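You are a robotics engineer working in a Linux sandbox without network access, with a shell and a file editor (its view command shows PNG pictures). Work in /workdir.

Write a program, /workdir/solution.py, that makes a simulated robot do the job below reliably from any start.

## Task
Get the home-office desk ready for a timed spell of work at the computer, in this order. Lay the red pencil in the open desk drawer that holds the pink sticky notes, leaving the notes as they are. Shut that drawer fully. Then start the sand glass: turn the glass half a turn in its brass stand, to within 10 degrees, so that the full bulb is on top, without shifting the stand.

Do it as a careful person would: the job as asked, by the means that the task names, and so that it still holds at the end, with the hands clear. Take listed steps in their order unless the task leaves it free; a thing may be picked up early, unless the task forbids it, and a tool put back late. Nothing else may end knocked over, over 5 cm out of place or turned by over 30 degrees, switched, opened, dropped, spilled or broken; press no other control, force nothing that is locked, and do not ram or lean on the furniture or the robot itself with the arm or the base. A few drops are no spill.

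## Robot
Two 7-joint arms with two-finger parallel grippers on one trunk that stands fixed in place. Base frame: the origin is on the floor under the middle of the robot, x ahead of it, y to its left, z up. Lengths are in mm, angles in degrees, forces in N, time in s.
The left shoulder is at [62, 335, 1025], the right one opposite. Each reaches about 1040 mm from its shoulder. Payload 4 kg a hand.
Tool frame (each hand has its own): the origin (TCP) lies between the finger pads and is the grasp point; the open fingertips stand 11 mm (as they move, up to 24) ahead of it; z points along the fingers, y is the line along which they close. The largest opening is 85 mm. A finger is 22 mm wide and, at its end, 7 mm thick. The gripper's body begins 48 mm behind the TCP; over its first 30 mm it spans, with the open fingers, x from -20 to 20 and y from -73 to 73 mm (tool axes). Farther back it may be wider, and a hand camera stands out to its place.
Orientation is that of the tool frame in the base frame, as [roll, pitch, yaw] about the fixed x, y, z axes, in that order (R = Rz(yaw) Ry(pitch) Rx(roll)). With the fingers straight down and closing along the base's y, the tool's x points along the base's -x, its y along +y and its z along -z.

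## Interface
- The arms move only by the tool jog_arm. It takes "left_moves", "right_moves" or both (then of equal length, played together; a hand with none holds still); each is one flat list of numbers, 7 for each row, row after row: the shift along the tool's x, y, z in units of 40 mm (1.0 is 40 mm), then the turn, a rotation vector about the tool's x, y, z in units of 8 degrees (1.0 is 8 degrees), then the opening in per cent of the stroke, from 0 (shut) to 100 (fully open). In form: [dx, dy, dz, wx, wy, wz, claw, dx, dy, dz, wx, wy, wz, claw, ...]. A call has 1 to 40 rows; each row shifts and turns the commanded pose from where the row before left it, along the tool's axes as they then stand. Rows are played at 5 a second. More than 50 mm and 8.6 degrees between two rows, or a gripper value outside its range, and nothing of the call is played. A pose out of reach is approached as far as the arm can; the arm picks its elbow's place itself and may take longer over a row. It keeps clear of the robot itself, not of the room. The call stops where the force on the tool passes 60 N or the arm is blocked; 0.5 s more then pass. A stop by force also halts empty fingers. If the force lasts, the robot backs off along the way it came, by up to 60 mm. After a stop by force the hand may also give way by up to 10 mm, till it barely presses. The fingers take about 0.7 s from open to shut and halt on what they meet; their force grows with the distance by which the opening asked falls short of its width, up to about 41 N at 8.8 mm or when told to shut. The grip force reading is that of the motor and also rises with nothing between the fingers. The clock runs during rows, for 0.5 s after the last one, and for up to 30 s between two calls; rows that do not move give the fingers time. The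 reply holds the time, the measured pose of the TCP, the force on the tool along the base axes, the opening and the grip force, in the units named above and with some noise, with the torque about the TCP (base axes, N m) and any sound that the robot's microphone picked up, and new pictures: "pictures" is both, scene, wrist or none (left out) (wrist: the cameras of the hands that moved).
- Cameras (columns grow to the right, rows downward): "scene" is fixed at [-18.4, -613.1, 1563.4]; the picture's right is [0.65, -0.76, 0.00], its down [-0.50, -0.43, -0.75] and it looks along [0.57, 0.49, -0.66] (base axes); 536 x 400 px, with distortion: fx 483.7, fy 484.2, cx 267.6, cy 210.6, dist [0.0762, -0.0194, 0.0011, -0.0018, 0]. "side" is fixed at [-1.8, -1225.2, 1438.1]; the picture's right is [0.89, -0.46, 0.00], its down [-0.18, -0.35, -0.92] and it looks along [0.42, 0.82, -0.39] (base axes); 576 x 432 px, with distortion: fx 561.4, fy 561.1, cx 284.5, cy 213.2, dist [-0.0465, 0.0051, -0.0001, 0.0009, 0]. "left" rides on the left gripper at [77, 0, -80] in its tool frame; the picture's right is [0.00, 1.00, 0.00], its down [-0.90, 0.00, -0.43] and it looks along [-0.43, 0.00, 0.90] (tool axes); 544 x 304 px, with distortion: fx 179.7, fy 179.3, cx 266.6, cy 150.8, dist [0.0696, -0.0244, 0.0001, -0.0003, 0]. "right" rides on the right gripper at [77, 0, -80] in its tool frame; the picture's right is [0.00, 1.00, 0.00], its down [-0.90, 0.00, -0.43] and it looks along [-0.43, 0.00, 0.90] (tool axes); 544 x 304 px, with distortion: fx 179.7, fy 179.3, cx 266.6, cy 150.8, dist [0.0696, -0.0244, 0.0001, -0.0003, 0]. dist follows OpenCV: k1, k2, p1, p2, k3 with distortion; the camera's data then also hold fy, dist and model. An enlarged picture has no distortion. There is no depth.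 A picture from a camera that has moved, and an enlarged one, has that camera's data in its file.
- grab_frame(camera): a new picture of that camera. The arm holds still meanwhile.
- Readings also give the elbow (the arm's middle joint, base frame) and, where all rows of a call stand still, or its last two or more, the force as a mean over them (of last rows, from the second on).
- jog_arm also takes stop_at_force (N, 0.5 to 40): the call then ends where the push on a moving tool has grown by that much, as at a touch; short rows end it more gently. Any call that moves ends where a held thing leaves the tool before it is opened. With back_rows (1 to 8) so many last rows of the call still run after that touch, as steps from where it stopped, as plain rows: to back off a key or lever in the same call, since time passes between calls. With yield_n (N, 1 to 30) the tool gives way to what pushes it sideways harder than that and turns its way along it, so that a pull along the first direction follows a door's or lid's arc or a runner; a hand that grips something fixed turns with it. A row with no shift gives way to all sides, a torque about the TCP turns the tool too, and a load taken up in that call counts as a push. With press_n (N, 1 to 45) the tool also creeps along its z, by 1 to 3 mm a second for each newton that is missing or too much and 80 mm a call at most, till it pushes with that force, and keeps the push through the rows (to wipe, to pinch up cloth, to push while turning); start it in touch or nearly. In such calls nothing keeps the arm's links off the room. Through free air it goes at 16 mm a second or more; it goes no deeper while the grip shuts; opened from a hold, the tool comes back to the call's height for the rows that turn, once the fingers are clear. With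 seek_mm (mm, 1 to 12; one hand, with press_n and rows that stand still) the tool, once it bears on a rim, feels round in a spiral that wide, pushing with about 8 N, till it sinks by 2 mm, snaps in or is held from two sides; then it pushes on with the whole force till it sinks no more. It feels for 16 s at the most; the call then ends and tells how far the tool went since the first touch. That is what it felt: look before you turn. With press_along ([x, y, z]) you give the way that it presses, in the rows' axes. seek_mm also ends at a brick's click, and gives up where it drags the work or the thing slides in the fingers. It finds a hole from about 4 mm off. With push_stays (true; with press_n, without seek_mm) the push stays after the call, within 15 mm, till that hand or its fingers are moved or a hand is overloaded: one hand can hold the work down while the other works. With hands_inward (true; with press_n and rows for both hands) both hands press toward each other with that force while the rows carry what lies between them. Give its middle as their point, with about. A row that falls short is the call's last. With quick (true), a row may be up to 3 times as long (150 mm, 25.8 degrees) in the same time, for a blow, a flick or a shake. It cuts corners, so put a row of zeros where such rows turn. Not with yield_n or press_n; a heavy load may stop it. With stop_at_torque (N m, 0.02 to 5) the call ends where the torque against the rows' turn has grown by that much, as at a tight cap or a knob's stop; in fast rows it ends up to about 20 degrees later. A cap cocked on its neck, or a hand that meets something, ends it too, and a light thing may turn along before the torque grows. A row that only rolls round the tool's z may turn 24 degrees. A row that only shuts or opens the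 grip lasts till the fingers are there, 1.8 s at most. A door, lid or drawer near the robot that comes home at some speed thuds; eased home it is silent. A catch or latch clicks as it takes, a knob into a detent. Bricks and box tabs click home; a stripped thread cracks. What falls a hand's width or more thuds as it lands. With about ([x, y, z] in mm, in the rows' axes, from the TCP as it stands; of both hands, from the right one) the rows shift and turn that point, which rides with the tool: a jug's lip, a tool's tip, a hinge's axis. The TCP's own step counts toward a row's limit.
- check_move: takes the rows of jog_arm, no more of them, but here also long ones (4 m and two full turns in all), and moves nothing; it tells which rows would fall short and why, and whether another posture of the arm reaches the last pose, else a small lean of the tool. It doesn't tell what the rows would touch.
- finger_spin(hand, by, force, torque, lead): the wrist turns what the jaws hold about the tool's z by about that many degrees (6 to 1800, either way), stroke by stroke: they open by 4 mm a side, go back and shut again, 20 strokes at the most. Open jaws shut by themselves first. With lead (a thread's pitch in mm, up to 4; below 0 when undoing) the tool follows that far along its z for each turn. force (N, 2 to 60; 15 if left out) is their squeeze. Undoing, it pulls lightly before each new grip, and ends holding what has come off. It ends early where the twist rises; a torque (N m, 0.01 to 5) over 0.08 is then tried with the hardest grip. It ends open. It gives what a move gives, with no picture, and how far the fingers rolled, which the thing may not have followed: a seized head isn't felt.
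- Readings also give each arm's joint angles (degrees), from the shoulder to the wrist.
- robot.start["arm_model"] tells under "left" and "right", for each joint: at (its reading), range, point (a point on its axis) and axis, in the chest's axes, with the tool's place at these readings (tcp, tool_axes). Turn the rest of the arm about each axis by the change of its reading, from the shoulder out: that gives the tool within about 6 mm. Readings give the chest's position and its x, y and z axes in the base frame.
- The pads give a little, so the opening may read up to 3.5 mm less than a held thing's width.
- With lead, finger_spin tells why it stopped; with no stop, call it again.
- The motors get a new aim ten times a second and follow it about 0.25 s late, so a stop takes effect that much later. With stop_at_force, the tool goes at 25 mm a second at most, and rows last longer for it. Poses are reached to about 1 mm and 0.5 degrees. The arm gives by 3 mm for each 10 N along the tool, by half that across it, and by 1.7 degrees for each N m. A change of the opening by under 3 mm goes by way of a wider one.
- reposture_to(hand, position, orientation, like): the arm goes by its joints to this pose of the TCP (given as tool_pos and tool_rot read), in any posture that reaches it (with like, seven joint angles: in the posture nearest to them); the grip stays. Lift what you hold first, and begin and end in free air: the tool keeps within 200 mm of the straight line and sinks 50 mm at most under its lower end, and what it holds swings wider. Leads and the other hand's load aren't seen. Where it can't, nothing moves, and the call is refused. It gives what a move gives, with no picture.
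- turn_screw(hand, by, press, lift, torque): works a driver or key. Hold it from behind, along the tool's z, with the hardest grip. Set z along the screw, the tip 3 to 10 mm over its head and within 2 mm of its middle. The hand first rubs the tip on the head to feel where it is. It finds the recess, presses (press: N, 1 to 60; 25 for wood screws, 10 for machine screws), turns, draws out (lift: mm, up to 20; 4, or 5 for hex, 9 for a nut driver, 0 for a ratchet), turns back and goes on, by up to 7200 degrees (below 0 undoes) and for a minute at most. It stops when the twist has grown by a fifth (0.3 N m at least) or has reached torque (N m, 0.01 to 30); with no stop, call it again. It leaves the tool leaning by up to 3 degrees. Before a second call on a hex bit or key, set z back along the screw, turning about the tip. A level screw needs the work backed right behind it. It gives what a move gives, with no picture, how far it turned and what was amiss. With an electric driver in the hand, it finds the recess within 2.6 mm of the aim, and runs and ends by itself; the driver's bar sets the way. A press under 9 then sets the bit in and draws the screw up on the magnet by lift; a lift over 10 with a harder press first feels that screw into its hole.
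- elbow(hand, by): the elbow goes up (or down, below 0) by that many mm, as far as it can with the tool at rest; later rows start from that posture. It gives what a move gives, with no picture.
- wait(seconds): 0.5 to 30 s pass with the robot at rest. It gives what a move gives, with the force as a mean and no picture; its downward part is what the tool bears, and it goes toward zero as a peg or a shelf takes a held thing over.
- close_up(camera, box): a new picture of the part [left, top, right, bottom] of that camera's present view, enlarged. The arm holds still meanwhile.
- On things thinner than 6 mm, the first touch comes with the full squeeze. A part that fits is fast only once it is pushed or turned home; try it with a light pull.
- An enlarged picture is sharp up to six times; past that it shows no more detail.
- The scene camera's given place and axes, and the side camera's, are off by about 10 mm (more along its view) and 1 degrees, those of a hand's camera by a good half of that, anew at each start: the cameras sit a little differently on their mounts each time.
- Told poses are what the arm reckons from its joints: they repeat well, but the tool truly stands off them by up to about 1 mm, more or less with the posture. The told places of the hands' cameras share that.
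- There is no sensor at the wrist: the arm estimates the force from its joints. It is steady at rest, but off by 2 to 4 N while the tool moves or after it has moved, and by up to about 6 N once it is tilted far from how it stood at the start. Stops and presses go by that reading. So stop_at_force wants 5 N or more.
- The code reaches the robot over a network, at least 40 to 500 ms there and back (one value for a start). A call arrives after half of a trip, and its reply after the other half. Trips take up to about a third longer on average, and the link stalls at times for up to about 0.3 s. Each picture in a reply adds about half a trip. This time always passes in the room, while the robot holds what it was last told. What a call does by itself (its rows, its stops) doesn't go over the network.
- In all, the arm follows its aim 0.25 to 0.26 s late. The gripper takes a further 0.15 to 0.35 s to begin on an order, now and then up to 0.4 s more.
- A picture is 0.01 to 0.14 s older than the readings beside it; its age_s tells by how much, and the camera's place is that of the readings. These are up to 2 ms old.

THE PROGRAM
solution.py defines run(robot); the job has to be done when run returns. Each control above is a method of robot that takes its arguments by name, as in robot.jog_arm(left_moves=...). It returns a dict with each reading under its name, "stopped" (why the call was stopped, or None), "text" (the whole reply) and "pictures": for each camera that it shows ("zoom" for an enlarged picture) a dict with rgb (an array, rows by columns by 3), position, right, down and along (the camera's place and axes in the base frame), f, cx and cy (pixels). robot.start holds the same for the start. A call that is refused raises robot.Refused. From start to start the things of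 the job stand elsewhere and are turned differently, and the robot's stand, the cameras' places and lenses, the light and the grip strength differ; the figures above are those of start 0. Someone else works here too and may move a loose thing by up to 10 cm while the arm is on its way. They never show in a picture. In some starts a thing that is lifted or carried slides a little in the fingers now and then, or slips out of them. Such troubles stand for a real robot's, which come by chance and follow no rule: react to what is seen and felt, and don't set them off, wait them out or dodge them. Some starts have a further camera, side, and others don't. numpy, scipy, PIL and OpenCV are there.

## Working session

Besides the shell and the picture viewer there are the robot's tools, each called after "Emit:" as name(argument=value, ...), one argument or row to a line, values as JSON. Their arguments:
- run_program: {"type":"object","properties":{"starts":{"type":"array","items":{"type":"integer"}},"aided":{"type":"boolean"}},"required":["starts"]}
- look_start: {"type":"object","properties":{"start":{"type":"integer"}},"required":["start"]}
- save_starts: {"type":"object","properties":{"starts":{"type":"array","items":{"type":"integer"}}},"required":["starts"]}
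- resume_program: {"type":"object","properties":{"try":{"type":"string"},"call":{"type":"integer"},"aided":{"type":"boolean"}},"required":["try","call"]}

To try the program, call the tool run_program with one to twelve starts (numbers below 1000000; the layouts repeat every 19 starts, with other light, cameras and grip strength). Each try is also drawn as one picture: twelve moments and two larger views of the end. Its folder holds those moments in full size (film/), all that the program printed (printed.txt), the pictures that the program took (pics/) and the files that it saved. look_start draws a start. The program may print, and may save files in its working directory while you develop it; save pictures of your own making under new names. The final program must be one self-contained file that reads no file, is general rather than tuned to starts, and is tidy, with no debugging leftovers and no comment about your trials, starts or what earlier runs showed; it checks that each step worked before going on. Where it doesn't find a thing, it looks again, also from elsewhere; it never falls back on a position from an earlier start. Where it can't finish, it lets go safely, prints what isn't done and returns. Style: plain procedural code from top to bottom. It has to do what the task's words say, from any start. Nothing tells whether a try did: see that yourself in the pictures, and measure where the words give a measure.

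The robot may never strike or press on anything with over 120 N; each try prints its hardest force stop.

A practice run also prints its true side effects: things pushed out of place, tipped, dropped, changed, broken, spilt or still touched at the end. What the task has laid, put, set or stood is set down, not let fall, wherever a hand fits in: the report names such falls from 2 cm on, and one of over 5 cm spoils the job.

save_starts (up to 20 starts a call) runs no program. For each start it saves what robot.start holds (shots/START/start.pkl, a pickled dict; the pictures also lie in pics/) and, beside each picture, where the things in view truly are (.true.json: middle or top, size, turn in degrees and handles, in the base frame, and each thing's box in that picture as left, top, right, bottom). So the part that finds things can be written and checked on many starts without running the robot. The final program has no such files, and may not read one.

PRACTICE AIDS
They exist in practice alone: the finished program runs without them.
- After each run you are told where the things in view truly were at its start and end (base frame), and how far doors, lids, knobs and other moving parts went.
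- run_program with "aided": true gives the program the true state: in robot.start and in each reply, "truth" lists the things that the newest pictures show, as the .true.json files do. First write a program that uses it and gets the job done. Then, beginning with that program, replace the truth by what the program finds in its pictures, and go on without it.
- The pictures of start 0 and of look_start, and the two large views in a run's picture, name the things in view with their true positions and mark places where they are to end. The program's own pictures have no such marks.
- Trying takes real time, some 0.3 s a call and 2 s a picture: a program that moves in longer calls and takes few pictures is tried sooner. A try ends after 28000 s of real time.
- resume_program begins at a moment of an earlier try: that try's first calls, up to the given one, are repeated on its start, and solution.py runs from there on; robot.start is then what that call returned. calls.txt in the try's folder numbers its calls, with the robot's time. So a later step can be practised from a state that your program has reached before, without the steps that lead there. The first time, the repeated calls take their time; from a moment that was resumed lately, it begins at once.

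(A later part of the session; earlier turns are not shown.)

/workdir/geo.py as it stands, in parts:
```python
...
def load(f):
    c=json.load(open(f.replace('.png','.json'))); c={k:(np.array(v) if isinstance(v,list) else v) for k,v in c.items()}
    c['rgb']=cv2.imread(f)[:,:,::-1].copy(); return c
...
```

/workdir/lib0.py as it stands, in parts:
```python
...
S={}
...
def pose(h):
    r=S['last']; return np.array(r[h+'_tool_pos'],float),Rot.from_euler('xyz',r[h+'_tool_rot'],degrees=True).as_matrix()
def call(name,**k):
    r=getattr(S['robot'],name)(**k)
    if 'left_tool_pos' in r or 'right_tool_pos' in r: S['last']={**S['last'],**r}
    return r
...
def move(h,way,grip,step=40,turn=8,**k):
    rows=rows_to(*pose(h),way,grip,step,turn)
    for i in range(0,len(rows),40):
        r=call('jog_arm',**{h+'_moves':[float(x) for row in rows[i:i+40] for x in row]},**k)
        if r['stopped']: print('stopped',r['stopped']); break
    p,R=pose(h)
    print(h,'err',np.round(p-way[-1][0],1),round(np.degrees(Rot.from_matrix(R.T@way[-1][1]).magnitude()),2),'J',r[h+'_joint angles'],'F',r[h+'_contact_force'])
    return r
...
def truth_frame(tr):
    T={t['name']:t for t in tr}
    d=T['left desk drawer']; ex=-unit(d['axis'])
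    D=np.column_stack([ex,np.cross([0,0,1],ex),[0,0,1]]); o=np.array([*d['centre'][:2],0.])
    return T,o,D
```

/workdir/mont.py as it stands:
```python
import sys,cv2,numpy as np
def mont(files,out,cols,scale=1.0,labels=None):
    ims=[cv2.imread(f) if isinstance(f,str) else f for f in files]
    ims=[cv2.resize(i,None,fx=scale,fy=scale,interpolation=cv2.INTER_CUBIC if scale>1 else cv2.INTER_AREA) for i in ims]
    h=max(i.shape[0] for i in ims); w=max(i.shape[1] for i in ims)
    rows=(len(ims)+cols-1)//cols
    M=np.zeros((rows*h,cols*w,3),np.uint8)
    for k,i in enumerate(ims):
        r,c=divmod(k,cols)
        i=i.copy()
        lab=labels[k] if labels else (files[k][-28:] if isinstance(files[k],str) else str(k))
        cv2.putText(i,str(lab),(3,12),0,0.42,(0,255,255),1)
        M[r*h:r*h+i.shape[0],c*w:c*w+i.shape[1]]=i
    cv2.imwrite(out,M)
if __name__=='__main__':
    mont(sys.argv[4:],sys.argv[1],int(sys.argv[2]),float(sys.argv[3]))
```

View /workdir/v/a.png

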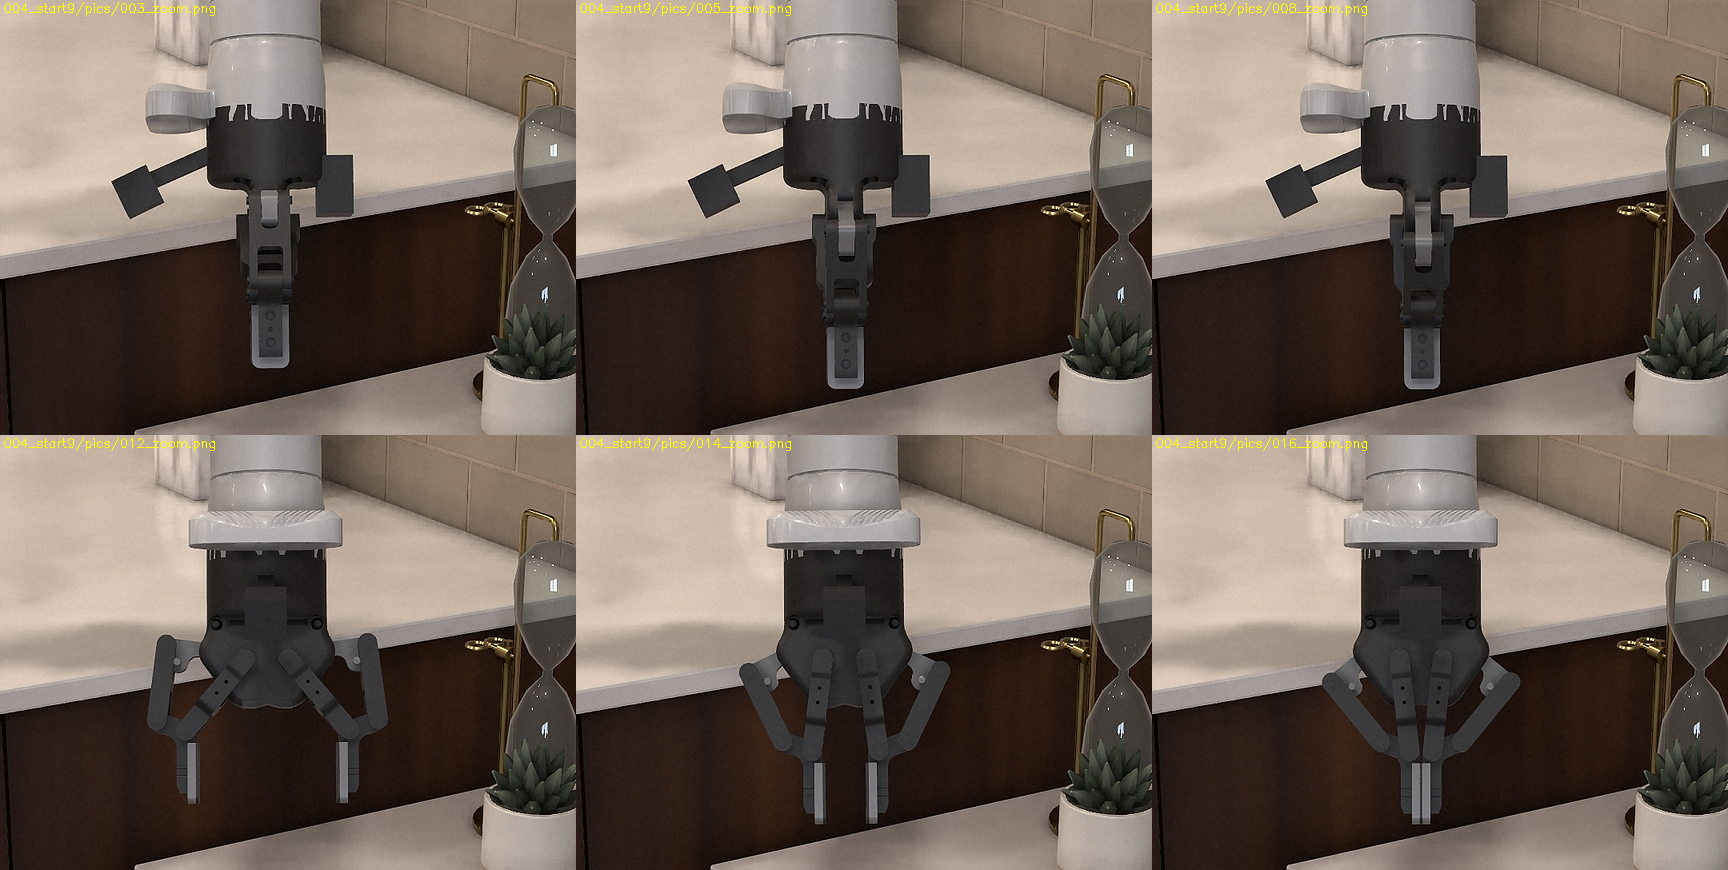

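View /workdir/v/b.png

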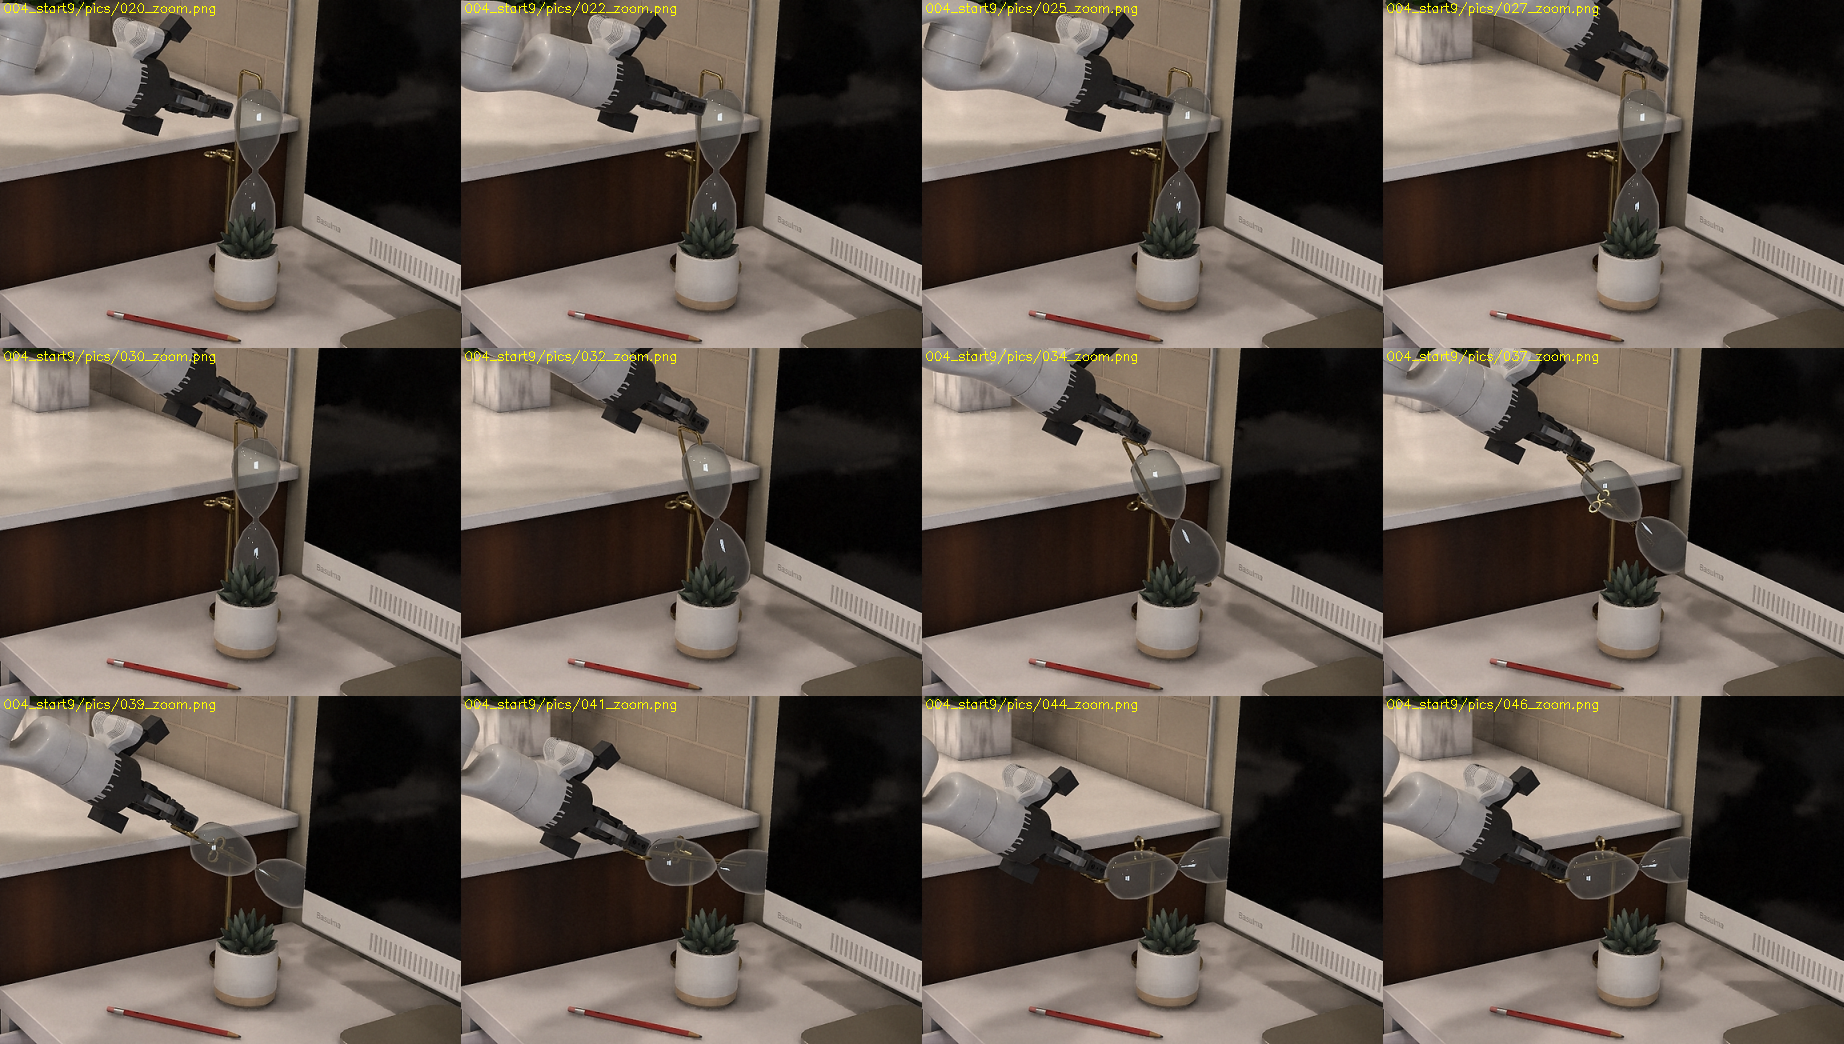

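```bash
cd /workdir; python3 -c "
import pickle
for s in range(19):
    d=pickle.load(open(f'shots/{s}/start.pkl','rb'))
    print(s,d['left_joint angles'],d['left_tool_rot'],d['right_joint angles'],d['right_tool_rot'],d['chest position'])
"
cat lib0.py > solution.py; cat >> solution.py <<'E'
SH={'left':np.array([62,335,1025.]),'right':np.array([62,-335,1025.])}
def aim(head,lean,cross=0):
    # heading (deg), lean from vertical, camera on the far/top side
    return Rot.from_euler('ZXY',[head,180+cross,lean],degrees=True).as_matrix()
def run(robot):
    S['robot']=robot; S['last']=robot.start
    T,o,D=truth_frame(robot.start['truth'])
    yaw=np.degrees(np.arctan2(D[1,0],D[0,0]))
    W=lambda *p:o+D@np.array(p,float)
    G=np.array(T['sand glass frame']['centre']); g=D.T@(G-o)
    h=min(SH,key=lambda k:np.linalg.norm(SH[k]-G)); other='left' if h=='right' else 'right'
    print('arm',h,'glass',g.round())
    for k in (other,h):
        p,R=pose(k); J=S['last'][k+'_joint angles'][6]
        ax=np.array(robot.start['arm_model'][k]['axis'][6])@R[:,2]
        n=int(np.ceil(abs(J)/23))
        call('jog_arm',**{k+'_moves':[0,0,0,0,0,float(-J*np.sign(ax)/n/8),100]*n})
        print(k,S['last'][k+'_joint angles'],pose(k)[1][:,0].round(2))
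        if k==other:
            sg=1 if k=='left' else -1
            move(k,[([260,sg*600,1180],aim(sg*50,0))],100)
    log=[]
    def snap(tag,box=None):
        r=call('grab_frame',camera=h) if box is None else call('close_up',camera=h,box=box)
        log.append((tag,list(r['pictures'].values())[0],r['truth'],pose(h)))
    for P,hd,ln in (((-40,-20,950),0,25),((-30,-20,880),50,15),((-30,-20,880),-50,15)):
        move(h,[(W(*P),aim(yaw+hd,ln))],100); snap('desk'); print(S['last'][h+'_elbow'])
    move(h,[(W(100,-20,1000),aim(yaw,45))],100); snap('over')
    for P,hd,ln in (((-190,-10,40),0,80),((-170,-110,70),28,78),((-120,0,165),0,55),((-160,100,140),-25,62)):
        move(h,[(W(*(g+P)),aim(yaw+hd,ln))],100); snap('glass'); snap('glassz',[150,0,390,200]); print(S['last'][h+'_elbow'])
    tt={t['name']:t for l in log for t in l[2]}
    for n,t in tt.items():
        if 'key' not in n: print('REL',n,(D.T@(np.array(t.get('centre',t.get('top')))-o)).round(),t.get('size'),t.get('yaw',yaw)-yaw)
    pickle.dump((o,D,g,h,log),open('log.pkl','wb'))
E
python3 -c "
from solution import *
print(aim(0,20).round(2),aim(0,0,10).round(2))"
```

```text
0 [27.4, 27.1, -17.5, 51.9, 8.0, 101.9, 138.7] [-179.9, 0.1, -180.0] [40.6, 21.8, 75.7, 82.2, -21.1, 92.0, -146.7] [-180.0, 0.0, -180.0] [0.1, -0.1, 1024.7]
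1 [-44.2, -6.3, -13.2, 94.7, -1.4, 91.5, -149.0] [-180.0, 0.0, -180.0] [50.6, 23.6, 2.8, 75.2, -1.1, 81.3, 132.2] [180.0, 0.0, 180.0] [-0.2, 0.0, 1024.8]
2 [30.1, 2.0, -0.5, 79.9, -0.1, 98.0, 149.2] [-179.9, 0.0, -179.9] [1.0, 15.9, -32.6, 80.0, 8.5, 86.5, 146.9] [-180.0, 0.0, -180.0] [-0.0, -0.1, 1025.0]
3 [23.6, 23.2, -15.5, 72.1, 6.0, 85.4, 141.6] [180.0, 0.0, 179.9] [48.3, 18.5, 85.5, 78.6, -18.7, 99.4, -146.3] [180.0, 0.0, 179.9] [-0.1, 0.0, 1024.6]
4 [-12.0, 6.1, -31.2, 83.3, 3.1, 91.4, 161.1] [-180.0, 0.0, -180.0] [20.3, 22.6, -19.8, 68.5, 7.5, 90.1, 141.3] [180.0, 0.0, -179.9] [-0.0, -0.1, 1024.7]
5 [4.2, 4.5, -11.8, 88.1, 0.9, 87.5, 164.0] [180.0, 0.0, -180.0] [-1.5, 15.9, -36.1, 75.4, 9.3, 91.6, 146.8] [180.0, 0.0, 180.0] [0.1, 0.0, 1024.7]
6 [-47.9, 22.9, -75.6, 79.7, 22.3, 93.8, 155.2] [180.0, 0.2, 179.9] [18.1, 22.2, -21.7, 71.6, 8.0, 87.7, 141.3] [180.0, 0.0, 180.0] [0.0, -0.0, 1024.9]
7 [-24.8, 22.9, -52.2, 80.5, 18.0, 85.1, 153.2] [-180.0, 0.1, -179.8] [38.9, 11.9, -0.2, 71.2, 0.0, 96.8, 140.8] [179.9, 0.1, 180.0] [-0.1, 0.0, 1024.8]
8 [45.0, 19.7, 82.8, 77.0, -19.8, 99.9, -146.0] [180.0, 0.0, 179.9] [45.9, 18.6, 1.4, 66.6, -0.6, 94.6, 135.5] [179.8, 0.0, -179.9] [-0.0, -0.0, 1024.8]
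9 [-7.8, 12.7, -37.5, 79.6, 7.7, 90.3, 151.0] [-180.0, 0.0, -180.0] [-9.6, 19.0, -47.7, 83.7, 14.0, 83.4, 141.8] [179.9, 0.1, -180.0] [0.1, 0.1, 1024.9]
10 [-9.6, 19.2, -47.9, 84.1, 14.2, 83.0, 141.5] [180.0, 0.0, -180.0] [30.9, 8.4, -6.4, 74.6, 0.9, 97.0, 142.9] [180.0, 0.0, -179.9] [0.1, 0.1, 1024.7]
11 [25.6, 10.6, -15.4, 76.1, 2.8, 93.7, 139.5] [-180.0, 0.0, 179.9] [-47.7, 33.3, -88.0, 85.0, 33.4, 93.0, 142.1] [180.0, 0.0, 179.9] [0.0, -0.0, 1024.8]
12 [-63.0, -6.2, -29.3, 88.2, -3.1, 97.2, -146.6] [180.0, 0.0, 180.0] [51.9, 27.2, 0.1, 55.4, 0.0, 97.4, 128.2] [180.0, 0.0, 180.0] [0.1, -0.1, 1024.8]
13 [-48.9, 22.6, -74.8, 82.7, 21.8, 90.9, 155.8] [-180.0, 0.1, -180.0] [39.0, 12.7, -1.2, 71.3, 0.3, 96.0, 139.8] [-180.0, 0.0, -180.0] [0.1, 0.1, 1024.8]
14 [0.6, 2.5, 9.9, 81.7, -0.4, 95.8, -170.7] [180.0, 0.0, -180.0] [27.0, 23.5, -11.4, 67.4, 4.5, 89.5, 142.4] [179.9, 0.0, 179.9] [-0.1, -0.1, 1024.7]
15 [33.5, 43.2, -5.7, 32.4, 4.0, 104.5, 143.4] [180.0, 0.0, 179.9] [107.2, -30.4, 72.9, 84.0, 30.1, 103.6, 151.1] [-179.9, 0.3, -180.0] [0.1, -0.0, 1024.9]
16 [28.4, 5.4, -5.6, 75.9, 0.6, 98.7, 146.0] [180.0, 0.0, -179.9] [-29.9, 15.9, -65.1, 80.4, 14.3, 92.7, 146.4] [179.9, 0.0, -180.0] [-0.0, 0.1, 1024.8]
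17 [30.1, 7.2, -5.9, 74.4, 0.9, 98.2, 144.2] [-180.0, 0.2, -180.0] [-33.2, 21.6, -76.0, 84.1, 21.1, 90.5, 138.5] [-179.8, 0.0, -179.9] [0.2, -0.0, 1024.5]
18 [-0.9, 15.4, -34.9, 73.5, 8.7, 93.6, 147.7] [-179.9, 0.1, 179.8] [-39.3, 22.1, -82.4, 84.0, 21.9, 92.7, 138.6] [180.0, 0.1, 179.9] [0.1, 0.1, 1025.0]
[[ 0.94  0.    0.34]
 [ 0.   -1.   -0.  ]
 [ 0.34  0.   -0.94]] [[ 1.    0.    0.  ]
 [ 0.   -0.98  0.17]
 [ 0.   -0.17 -0.98]]
```

Emit:
run_program(
  starts=[4,5,12,15,16],
  aided=true,
)

```text
start 4: the program ran to its end; ended at 37 s after 23 calls; force stops 0; side effects: none; picture: runs/005_start4/film.png
truly, at the start (base frame, mm): pencil middle [887.0, 104.0, 754.0], turned -111.0 degrees; left desk drawer floor top [744.0, 42.0, 637.0], turned -45.0 degrees; left desk drawer middle [744.0, 42.0, 656.0], slid to 200.0 (shut 0.0, open 320.0); sand glass frame middle [973.0, 376.0, 895.0], turned to 0.0 degrees (shut 0.0, open 180.0)
truly, at the end (base frame, mm): pencil middle [887.0, 104.0, 754.0], turned -111.0 degrees; left desk drawer floor top [744.0, 42.0, 637.0], turned -45.0 degrees; left desk drawer middle [744.0, 42.0, 656.0], slid to 200.0 (shut 0.0, open 320.0); sand glass frame middle [973.0, 376.0, 895.0], turned to 0.0 degrees (shut 0.0, open 180.0); potted succulent middle [982.0, 271.0, 810.0], turned -45.0 degrees; sand glass middle [965.0, 384.0, 828.0], turned -45.0 degrees
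truly, parts that move: left desk drawer slides from 0 (shut) to 320 (open) mm: 200 at the start, 200 to 200 on the way, 200 at the end; sand glass frame turns from 0 (shut) to 180 (open) degrees: 0 at the start, 0 to 0 on the way, 0 at the end; ctrl key slides from 0 (shut) to 2 (open) mm: -0 at the start, -0 to -0 on the way, -0 at the end; alt key slides from 0 (shut) to 2 (open) mm: -0 at the start, -0 to -0 on the way, -0 at the end; shift key slides from 0 (shut) to 2 (open) mm: -0 at the start, -0 to -0 on the way, -0 at the end; caps key slides from 0 (shut) to 2 (open) mm: -0 at the start, -0 to -0 on the way, -0 at the end; tab key slides from 0 (shut) to 2 (open) mm: -0 at the start, -0 to -0 on the way, -0 at the end; z key slides from 0 (shut) to 2 (open) mm: -0 at the start, -0 to -0 on the way, -0 at the end
arm left glass [398.  74. 895.]
right [63.0, 25.7, 51.7, 70.4, -19.9, 92.8, 23.3] [0.78 0.62 0.  ]
right err [2.7 0.  0.9] 0.41 J [57.9, -21.9, 80.8, 79.7, 22.3, 102.9, -22.1] F [-1.1, 0.3, -0.8]
left [18.2, 4.4, 3.2, 84.2, -0.4, 91.4, 3.7] [ 0.95 -0.32  0.  ]
left err [-7.2  4.3  2.5] 1.33 J [36.5, 72.2, 25.6, 2.1, -0.7, 100.0, -73.7] F [0.1, 0.6, 0.6]
[386.2, 96.1, 1151.1]
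left err [-14.2  -2.6  70.5] 51.11 J [36.4, 72.8, 25.6, 1.1, -0.7, 100.5, -74.9] F [1.4, -0.7, 1.1]
[388.0, 96.1, 1147.0]
left err [-0.4 -0.3 -0.3] 0.12 J [30.7, 60.4, 9.4, 39.7, -2.7, 66.3, -21.2] F [0.0, -0.3, 1.4]
[378.1, 148.1, 1232.0]
left err [-11.   -7.2 -13.2] 5.62 J [32.4, 73.6, 33.7, 1.8, 6.3, 89.8, -66.0] F [-0.5, -0.4, 1.0]
left err [0.2 0.1 0.6] 0.2 J [50.2, 80.2, 61.8, 57.5, 28.1, 43.2, -104.9] F [0.9, -1.0, 0.0]
[333.0, 16.1, 1090.9]
left err [-55.4  37.1 -19.6] 18.44 J [30.9, 90.3, 60.9, 2.4, 18.4, 83.3, -90.3] F [0.0, -0.4, -0.1]
[424.9, 121.1, 1017.0]
left err [-0.8 -0.7  1. ] 0.27 J [27.3, 63.2, 43.1, 27.6, 9.2, 64.7, -62.6] F [1.0, 0.0, -0.4]
[399.1, 164.0, 1210.9]
left err [-0.1  0.4 -0.4] 0.25 J [42.0, 41.7, 51.8, 95.6, 22.4, -1.3, -58.3] F [1.7, 0.3, 1.5]
[276.1, 145.8, 1336.1]
REL pencil [145. -57. 754.] [172.0, 8.0, 8.0] -156.0
REL left desk drawer floor [  0.   0. 637.] [245.0, 280.0] -90.0
REL left desk drawer [  0.   0. 656.] None 0.0
REL sand glass frame [398.  74. 895.] None 0.0
REL sticky notes [ 14.  81. 642.] [76.0, 76.0, 10.0] -73.0
REL potted succulent [330.  -6. 810.] [80.0, 80.0, 120.0] -90.0
REL sand glass [398.  86. 828.] [102.0, 100.0, 157.0] -90.0
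REL computer screen [ 407. -271. 1015.] None 0.0

start 5: the program ran to its end; ended at 31 s after 23 calls; force stops 0; side effects: none; picture: runs/005_start5/film.png
truly, at the start (base frame, mm): pencil middle [575.0, -185.0, 754.0], turned -95.0 degrees; left desk drawer floor top [505.0, 53.0, 637.0], turned -90.0 degrees; left desk drawer middle [505.0, 53.0, 656.0], slid to 200.0 (shut 0.0, open 320.0); sand glass frame middle [904.0, 86.0, 895.0], turned to 0.0 degrees (shut 0.0, open 180.0); ctrl key middle [624.0, -152.0, 761.0], slid to -0.0 (shut 0.0, open 2.0); alt key middle [624.0, -177.0, 761.0], slid to -0.0 (shut 0.0, open 2.0); space key middle [624.0, -243.0, 761.0], slid to -0.0 (shut 0.0, open 2.0); shift key middle [644.0, -162.0, 761.0], slid to -0.0 (shut 0.0, open 2.0); z key middle [644.0, -194.0, 761.0], slid to -0.0 (shut 0.0, open 2.0); x key middle [644.0, -213.0, 761.0], slid to -0.0 (shut 0.0, open 2.0); c key middle [644.0, -233.0, 761.0], slid to -0.0 (shut 0.0, open 2.0); v key middle [644.0, -252.0, 761.0], slid to -0.0 (shut 0.0, open 2.0); caps key middle [665.0, -157.0, 761.0], slid to -0.0 (shut 0.0, open 2.0); a key middle [665.0, -184.0, 761.0], slid to -0.0 (shut 0.0, open 2.0); s key middle [665.0, -204.0, 761.0], slid to -0.0 (shut 0.0, open 2.0); b key middle [644.0, -272.0, 761.0], slid to -0.0 (shut 0.0, open 2.0)
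truly, at the end (base frame, mm): pencil middle [575.0, -185.0, 754.0], turned -95.0 degrees; left desk drawer floor top [505.0, 53.0, 637.0], turned -90.0 degrees; left desk drawer middle [505.0, 53.0, 656.0], slid to 200.0 (shut 0.0, open 320.0); sand glass frame middle [904.0, 86.0, 895.0], turned to 0.0 degrees (shut 0.0, open 180.0); potted succulent middle [836.0, 6.0, 810.0], turned -90.0 degrees; sand glass middle [904.0, 98.0, 828.0], turned -90.0 degrees; one key middle [706.0, -150.0, 761.0], slid to -0.0 (shut 0.0, open 2.0); esc key middle [726.0, -155.0, 761.0], slid to -0.0 (shut 0.0, open 2.0); computer screen middle [912.0, -218.0, 1015.0], turned to -0.0 degrees (shut 0.0, open 18.0); tab key middle [685.0, -155.0, 761.0], slid to -0.0 (shut 0.0, open 2.0); caps key middle [665.0, -157.0, 761.0], slid to -0.0 (shut 0.0, open 2.0)
truly, parts that move: left desk drawer slides from 0 (shut) to 320 (open) mm: 200 at the start, 200 to 200 on the way, 200 at the end; sand glass frame turns from 0 (shut) to 180 (open) degrees: 0 at the start, 0 to 0 on the way, 0 at the end; ctrl key slides from 0 (shut) to 2 (open) mm: -0 at the start, -0 to -0 on the way, -0 at the end; alt key slides from 0 (shut) to 2 (open) mm: -0 at the start, -0 to -0 on the way, -0 at the end; space key slides from 0 (shut) to 2 (open) mm: -0 at the start, -0 to -0 on the way, -0 at the end; shift key slides from 0 (shut) to 2 (open) mm: -0 at the start, -0 to -0 on the way, -0 at the end; z key slides from 0 (shut) to 2 (open) mm: -0 at the start, -0 to -0 on the way, -0 at the end; x key slides from 0 (shut) to 2 (open) mm: -0 at the start, -0 to -0 on the way, -0 at the end
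arm left glass [399.  33. 895.]
right [69.9, 19.3, 67.3, 78.0, -17.9, 94.1, 27.9] [ 0.84  0.54 -0.  ]
right err [2.5 0.8 0.6] 0.41 J [58.5, -23.3, 79.2, 79.8, 23.7, 103.6, -24.0] F [1.0, 3.7, 4.6]
left [87.1, 14.3, 91.9, 90.1, -14.4, 90.2, 20.5] [ 0.96 -0.27  0.  ]
left err [-1.6  0.8 -1.2] 0.35 J [96.9, 42.8, 82.5, 107.2, -44.7, 47.7, -0.4] F [-1.9, 0.7, 1.2]
[36.2, 40.0, 1329.0]
left err [-0.4 -0.3  0. ] 0.32 J [84.0, 61.5, 82.7, 90.1, -49.8, 73.3, -49.7] F [-1.2, 0.8, 2.2]
[109.9, -39.9, 1219.9]
left err [-0.3 -0.5  0.3] 0.36 J [67.3, 36.6, 52.7, 105.6, -51.4, 47.2, 61.0] F [-0.3, 1.0, -0.1]
[165.8, 98.1, 1359.0]
left err [ 0.7  0.1 -0.1] 0.59 J [87.5, 48.5, 81.1, 100.5, -55.0, 32.0, 7.9] F [-1.7, -0.3, 0.3]
left err [-0.3 -1.5  0. ] 0.38 J [52.4, 53.8, 24.3, 110.1, -38.9, -53.7, -4.4] F [-3.5, -2.6, 2.6]
[273.2, 62.8, 1270.8]
left err [0.  0.9 0.9] 0.06 J [55.7, 64.7, 12.2, 59.8, -103.1, -67.7, 58.7] F [-4.6, -1.7, 1.2]
[279.2, 18.1, 1202.8]
left err [ 0.7 -1.9 -1.2] 0.52 J [19.5, 36.7, -14.0, 78.7, -108.0, -31.8, 100.0] F [-2.6, -0.6, 2.1]
[298.2, 251.9, 1363.1]
left err [-0.2  0.6  0.4] 0.34 J [-30.2, 40.9, -53.5, 102.0, -33.7, -12.5, 65.0] F [-2.6, -2.7, 1.5]
[290.8, 473.0, 1345.9]
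REL pencil [  70. -238.  754.] [172.0, 8.0, 8.0] -95.0
REL left desk drawer floor [  0.   0. 637.] [245.0, 280.0] -90.0
REL left desk drawer [  0.   0. 656.] None 0.0
REL sand glass frame [399.  33. 895.] None 0.0
REL sticky notes [ 15.  81. 642.] [76.0, 76.0, 10.0] -73.0
REL potted succulent [331. -47. 810.] [80.0, 80.0, 120.0] -90.0
REL sand glass [399.  45. 828.] [102.0, 100.0, 157.0] -90.0
REL computer screen [ 407. -271. 1015.] None 0.0

start 12: the program ran to its end; ended at 31 s after 23 calls; force stops 0; side effects: none; picture: runs/005_start12/film.png
truly, at the start (base frame, mm): pencil middle [691.0, 432.0, 754.0], turned -166.0 degrees; left desk drawer floor top [531.0, 324.0, 637.0], turned -45.0 degrees; left desk drawer middle [532.0, 324.0, 656.0], slid to 200.0 (shut 0.0, open 320.0); sand glass frame middle [746.0, 674.0, 895.0], turned to 0.0 degrees (shut 0.0, open 180.0)
truly, at the end (base frame, mm): pencil middle [691.0, 432.0, 754.0], turned -166.0 degrees; left desk drawer floor top [531.0, 324.0, 637.0], turned -45.0 degrees; left desk drawer middle [532.0, 324.0, 656.0], slid to 200.0 (shut 0.0, open 320.0); sand glass frame middle [746.0, 674.0, 895.0], turned to 0.0 degrees (shut 0.0, open 180.0); potted succulent middle [754.0, 569.0, 810.0], turned -45.0 degrees; sand glass middle [738.0, 682.0, 828.0], turned -45.0 degrees
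truly, parts that move: left desk drawer slides from 0 (shut) to 320 (open) mm: 200 at the start, 200 to 200 on the way, 200 at the end; sand glass frame turns from 0 (shut) to 180 (open) degrees: 0 at the start, 0 to 0 on the way, 0 at the end; ctrl key slides from 0 (shut) to 2 (open) mm: -0 at the start, -0 to -0 on the way, -0 at the end; alt key slides from 0 (shut) to 2 (open) mm: -0 at the start, -0 to -0 on the way, -0 at the end; shift key slides from 0 (shut) to 2 (open) mm: -0 at the start, -0 to -0 on the way, -0 at the end; caps key slides from 0 (shut) to 2 (open) mm: -0 at the start, -0 to -0 on the way, -0 at the end; z key slides from 0 (shut) to 2 (open) mm: -0 at the start, -0 to -0 on the way, -0 at the end; tab key slides from 0 (shut) to 2 (open) mm: -0 at the start, -0 to -0 on the way, -0 at the end
arm left glass [399.  96. 895.]
right [65.3, 27.9, 26.7, 56.1, -12.5, 98.4, 8.4] [0.62 0.78 0.  ]
right err [ 0.4 -0.3  1.6] 0.17 J [57.1, -22.1, 80.3, 79.7, 22.2, 103.0, -22.4] F [1.0, 1.0, 0.9]
left [36.3, -12.9, 49.2, 90.2, 9.8, 98.2, -19.8] [ 0.83  0.55 -0.  ]
left err [1.2 0.2 0. ] 0.39 J [47.4, 22.0, 35.7, 108.1, 13.4, 42.1, -69.4] F [0.2, 1.4, 0.9]
[173.9, 215.9, 1414.1]
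left err [ 0.3 -0.   0.6] 0.31 J [38.4, 38.3, 38.8, 94.4, -9.7, 57.0, -95.2] F [0.0, 1.8, 0.1]
[270.8, 170.9, 1352.9]
left err [-0.5  0.1  1.2] 0.63 J [4.5, 24.0, -0.8, 112.8, 1.3, 28.3, -0.7] F [1.4, 0.4, -0.1]
[231.1, 321.8, 1409.0]
left err [0.2 1.1 0.1] 0.65 J [50.8, 30.1, 53.7, 105.5, 21.9, 27.6, -70.1] F [1.0, 3.2, 2.0]
left err [-0.1  0.   0.4] 0.39 J [49.9, 85.9, 80.6, 128.0, 0.2, -32.5, -86.6] F [0.6, 1.6, 1.2]
[339.0, 15.0, 1049.1]
left err [-0.2  0.3 -0.2] 0.02 J [47.9, 82.5, 81.7, 80.1, -1.6, 41.6, -86.7] F [0.2, 2.1, 0.1]
[347.9, 27.0, 1073.0]
left err [-0.3  0.4  0. ] 0.2 J [24.5, 29.7, 52.4, 101.3, 14.3, 9.9, -44.9] F [0.3, 2.1, 1.5]
[256.9, 248.8, 1388.2]
left err [ 0.5 -1.1 -0.8] 0.31 J [-14.1, 19.0, 32.9, 125.2, 50.4, -36.4, -41.3] F [0.0, 0.9, 1.5]
[195.0, 369.9, 1421.0]
REL pencil [189. -36. 754.] [172.0, 8.0, 8.0] -211.0
REL left desk drawer floor [ -1.   1. 637.] [245.0, 280.0] -90.0
REL left desk drawer [  0.   0. 656.] None 0.0
REL sand glass frame [399.  96. 895.] None 0.0
REL sticky notes [ 15.  81. 642.] [76.0, 76.0, 10.0] -73.0
REL potted succulent [330.  16. 810.] [80.0, 80.0, 120.0] -90.0
REL sand glass [399. 107. 828.] [102.0, 100.0, 157.0] -90.0
REL computer screen [ 407. -271. 1015.] None 0.0

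start 15: the program ran to its end; ended at 43 s after 23 calls; force stops 0; side effects: none; picture: runs/005_start15/film.png
truly, at the start (base frame, mm): pencil middle [700.0, -427.0, 754.0], turned 10.0 degrees; left desk drawer floor top [505.0, -347.0, 637.0], turned -90.0 degrees; left desk drawer middle [505.0, -347.0, 656.0], slid to 200.0 (shut 0.0, open 320.0); sand glass frame middle [873.0, -273.0, 895.0], turned to 0.0 degrees (shut 0.0, open 180.0)
truly, at the end (base frame, mm): pencil middle [700.0, -427.0, 754.0], turned 10.0 degrees; left desk drawer floor top [505.0, -347.0, 637.0], turned -90.0 degrees; left desk drawer middle [505.0, -347.0, 656.0], slid to 200.0 (shut 0.0, open 320.0); sand glass frame middle [873.0, -273.0, 895.0], turned to 0.0 degrees (shut 0.0, open 180.0); potted succulent middle [805.0, -353.0, 810.0], turned -90.0 degrees; sand glass middle [873.0, -261.0, 828.0], turned -90.0 degrees; sticky notes middle [520.0, -266.0, 642.0], turned -73.0 degrees
truly, parts that move: left desk drawer slides from 0 (shut) to 320 (open) mm: 200 at the start, 200 to 200 on the way, 200 at the end; sand glass frame turns from 0 (shut) to 180 (open) degrees: 0 at the start, 0 to 0 on the way, 0 at the end; ctrl key slides from 0 (shut) to 2 (open) mm: -0 at the start, -0 to -0 on the way, -0 at the end; alt key slides from 0 (shut) to 2 (open) mm: -0 at the start, -0 to -0 on the way, -0 at the end; shift key slides from 0 (shut) to 2 (open) mm: -0 at the start, -0 to -0 on the way, -0 at the end; caps key slides from 0 (shut) to 2 (open) mm: -0 at the start, -0 to -0 on the way, -0 at the end; z key slides from 0 (shut) to 2 (open) mm: -0 at the start, -0 to -0 on the way, -0 at the end; tab key slides from 0 (shut)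 to 2 (open) mm: -0 at the start, -0 to -0 on the way, -0 at the end
arm right glass [368.  74. 895.]
left [40.3, 43.1, 18.1, 32.9, -12.7, 105.1, 6.1] [ 0.81 -0.59  0.  ]
left err [ 2.6  1.9 -0.8] 0.22 J [5.9, 5.3, 67.4, 79.5, -4.9, 98.6, 10.7] F [0.2, -0.6, -0.5]
right [107.1, -4.6, 111.7, 84.0, 4.3, 94.1, 33.9] [0.88 0.48 0.  ]
right err [ 0.8  0.3 -0.2] 0.44 J [121.2, -8.4, 127.5, 127.4, 8.8, 23.0, 1.0] F [-0.9, -0.4, -1.3]
[103.0, -370.1, 1441.9]
right err [-0.3  0.2  0.3] 0.5 J [120.6, -35.1, 120.8, 116.3, 27.4, 38.2, 37.1] F [-1.0, 0.5, 1.3]
[194.0, -526.9, 1372.0]
right err [0.  0.4 0.3] 0.2 J [169.7, -22.2, 166.5, 117.4, 30.1, 35.2, -75.9] F [-2.0, -2.5, -3.1]
[217.9, -341.3, 1415.0]
right err [-1.3  0.4  0.2] 0.45 J [139.0, -15.7, 142.2, 120.9, 71.3, 4.3, -61.2] F [-1.5, 0.1, -1.9]
right err [-0.5 -0.1  0.3] 0.24 J [155.2, -58.9, 139.2, 131.6, -4.8, -84.2, 34.0] F [0.3, 1.2, -1.5]
[392.1, -464.9, 1245.8]
right err [1.  0.6 0.2] 0.24 J [112.6, -66.4, 118.1, 113.0, 56.6, -22.7, 16.6] F [0.4, 2.8, -0.6]
[221.2, -678.0, 1198.9]
right err [-1.   0.9 -0.3] 0.31 J [140.7, -55.0, 92.2, 99.2, -71.5, -59.0, 104.1] F [0.7, 3.6, -0.9]
[332.1, -537.0, 1270.8]
right err [ 0.6 -0.8 -0.6] 0.25 J [173.3, -57.0, 105.8, 94.7, -63.5, -94.1, 69.8] F [0.0, 0.5, -0.5]
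[409.0, -356.9, 1259.1]
REL pencil [195. -80. 754.] [172.0, 8.0, 8.0] 10.0
REL left desk drawer floor [  0.   0. 637.] [245.0, 280.0] -90.0
REL left desk drawer [  0.   0. 656.] None 0.0
REL sand glass frame [368.  74. 895.] None 0.0
REL sticky notes [ 15.  81. 642.] [76.0, 76.0, 10.0] -73.0
REL potted succulent [300.  -6. 810.] [80.0, 80.0, 120.0] -90.0
REL sand glass [368.  86. 828.] [102.0, 100.0, 157.0] -90.0
REL computer screen [ 407. -271. 1015.] None 0.0

start 16: the program ran to its end; ended at 28 s after 23 calls; force stops 0; side effects: none; picture: runs/005_start16/film.png
truly, at the start (base frame, mm): pencil middle [801.0, -99.0, 754.0], turned -107.0 degrees; left desk drawer floor top [555.0, -97.0, 637.0], turned -90.0 degrees; left desk drawer middle [555.0, -97.0, 656.0], slid to 200.0 (shut 0.0, open 320.0); sand glass frame middle [954.0, -65.0, 895.0], turned to 0.0 degrees (shut 0.0, open 180.0)
truly, at the end (base frame, mm): pencil middle [801.0, -99.0, 754.0], turned -107.0 degrees; left desk drawer floor top [555.0, -97.0, 637.0], turned -90.0 degrees; left desk drawer middle [555.0, -97.0, 656.0], slid to 200.0 (shut 0.0, open 320.0); sand glass frame middle [954.0, -65.0, 895.0], turned to 0.0 degrees (shut 0.0, open 180.0); potted succulent middle [886.0, -145.0, 810.0], turned -90.0 degrees; sand glass middle [954.0, -53.0, 828.0], turned -90.0 degrees; dishwasher start button middle [462.0, 696.0, 837.0], slid to -0.0 (shut 0.0, open 2.0); dishwasher power button middle [462.0, 756.0, 837.0], slid to -0.0 (shut 0.0, open 2.0); one key middle [756.0, -300.0, 761.0], slid to -0.0 (shut 0.0, open 2.0); computer screen middle [962.0, -368.0, 1015.0], turned to -0.0 degrees (shut 0.0, open 18.0); esc key middle [776.0, -305.0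, 761.0], slid to -0.0 (shut 0.0, open 2.0); tab key middle [735.0, -305.0, 761.0], slid to -0.0 (shut 0.0, open 2.0); caps key middle [715.0, -307.0, 761.0], slid to -0.0 (shut 0.0, open 2.0)
truly, parts that move: left desk drawer slides from 0 (shut) to 320 (open) mm: 200 at the start, 200 to 200 on the way, 200 at the end; sand glass frame turns from 0 (shut) to 180 (open) degrees: 0 at the start, 0 to 0 on the way, 0 at the end; dishwasher start button slides from 0 (shut) to 2 (open) mm: -0 at the start, -0 to -0 on the way, -0 at the end; dishwasher power button slides from 0 (shut) to 2 (open) mm: -0 at the start, -0 to -0 on the way, -0 at the end; ctrl key slides from 0 (shut) to 2 (open) mm: -0 at the start, -0 to -0 on the way, -0 at the end; alt key slides from 0 (shut) to 2 (open) mm: -0 at the start, -0 to -0 on the way, -0 at the end; shift key slides from 0 (shut) to 2 (open) mm: -0 at the start, -0 to -0 on the way, -0 at the end; caps key slides from 0 (shut) to 2 (open) mm: -0 at the start, -0 to -0 on the way, -0 at the end
arm right glass [399.  32. 895.]
left [57.9, 5.0, 28.0, 76.8, -2.4, 98.9, 3.2] [ 0.83 -0.55 -0.  ]
left err [ 3.9  0.8 -1. ] 0.68 J [16.4, 8.4, 83.4, 79.9, -8.7, 99.0, 16.1] F [0.4, -0.8, 0.1]
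right [55.0, 7.7, 43.7, 83.2, -5.7, 91.0, 21.9] [0.83 0.55 0.01]
right err [-1.3 -0.9  0. ] 0.58 J [66.9, 23.1, 45.5, 109.3, -9.5, 32.0, -19.6] F [-2.6, -0.4, -0.1]
[132.9, -176.9, 1410.0]
right err [0.6 1.2 0.2] 0.63 J [25.4, 29.4, 7.9, 103.4, -20.5, 35.6, 46.7] F [-0.7, -0.1, 0.1]
[249.8, -246.0, 1391.0]
right err [-0.1 -0.1  0.5] 0.51 J [64.9, 44.4, 54.1, 92.4, -25.0, 55.2, -58.2] F [-0.2, -0.7, 0.3]
[193.9, -64.0, 1321.9]
right err [ 0.1  1.2 -0.8] 0.56 J [59.7, 29.9, 44.7, 101.9, -8.9, 14.4, -18.7] F [-1.9, -0.8, -1.2]
right err [ 0.3 -0.4 -0.2] 0.23 J [63.5, 65.6, 51.4, 102.2, -29.2, -36.0, -29.5] F [-2.2, -0.5, 0.7]
[239.0, 11.2, 1194.0]
right err [0.4 0.2 0.1] 0.35 J [18.2, 49.6, 25.4, 105.2, 33.4, -62.5, -31.9] F [0.2, -0.5, 0.6]
[367.8, -235.0, 1295.0]
right err [ 0.3 -1.6  0.3] 0.4 J [38.7, 43.5, 24.5, 66.6, 17.1, 22.6, -41.1] F [-1.5, -0.8, 0.9]
[291.1, -152.0, 1327.9]
right err [0.  0.3 0.9] 0.35 J [56.7, 65.7, 49.1, 36.2, 13.8, 59.2, -73.2] F [-1.2, 0.2, -0.9]
[277.9, -12.1, 1193.0]
REL pencil [246.  -2. 754.] [172.0, 8.0, 8.0] -107.0
REL left desk drawer floor [  0.   0. 637.] [245.0, 280.0] -90.0
REL left desk drawer [  0.   0. 656.] None 0.0
REL sand glass frame [399.  32. 895.] None 0.0
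REL sticky notes [ 15.  81. 642.] [76.0, 76.0, 10.0] -73.0
REL potted succulent [331. -48. 810.] [80.0, 80.0, 120.0] -90.0
REL sand glass [399.  44. 828.] [102.0, 100.0, 157.0] -90.0
REL computer screen [ 407. -271. 1015.] None 0.0
REL dishwasher start button [-93. 793. 837.] None 0.0
REL dishwasher power button [-93. 853. 837.] None 0.0
```

```bash
cd /workdir; python3 - <<'E'
import pickle,glob
from mont import mont
ims=[];lab=[]
for s in (4,5,12,16):
    o,D,g,h,log=pickle.load(open(f'runs/005_start{s}/log.pkl','rb'))
    for i in (0,1,3,5,7,9):
        ims.append(log[i][1]['rgb'][:,:,::-1]); lab.append(f'{s} {log[i][0]}')
mont(ims,'v/a.png',3,1,lab)
print({k:v for k,v in log[5][1].items() if k!='rgb'})
E
```

```text
{'position': array([ 698.9,  -75.4, 1024.8]), 'right': array([ 3.0e-04, -1.0e+00, -1.5e-03]), 'down': array([-0.5793,  0.001 , -0.8151]), 'along': array([ 0.8151,  0.0012, -0.5793]), 'f': 283.1, 'cx': 266.8, 'cy': 229.9, 'age_s': 0.098}
```

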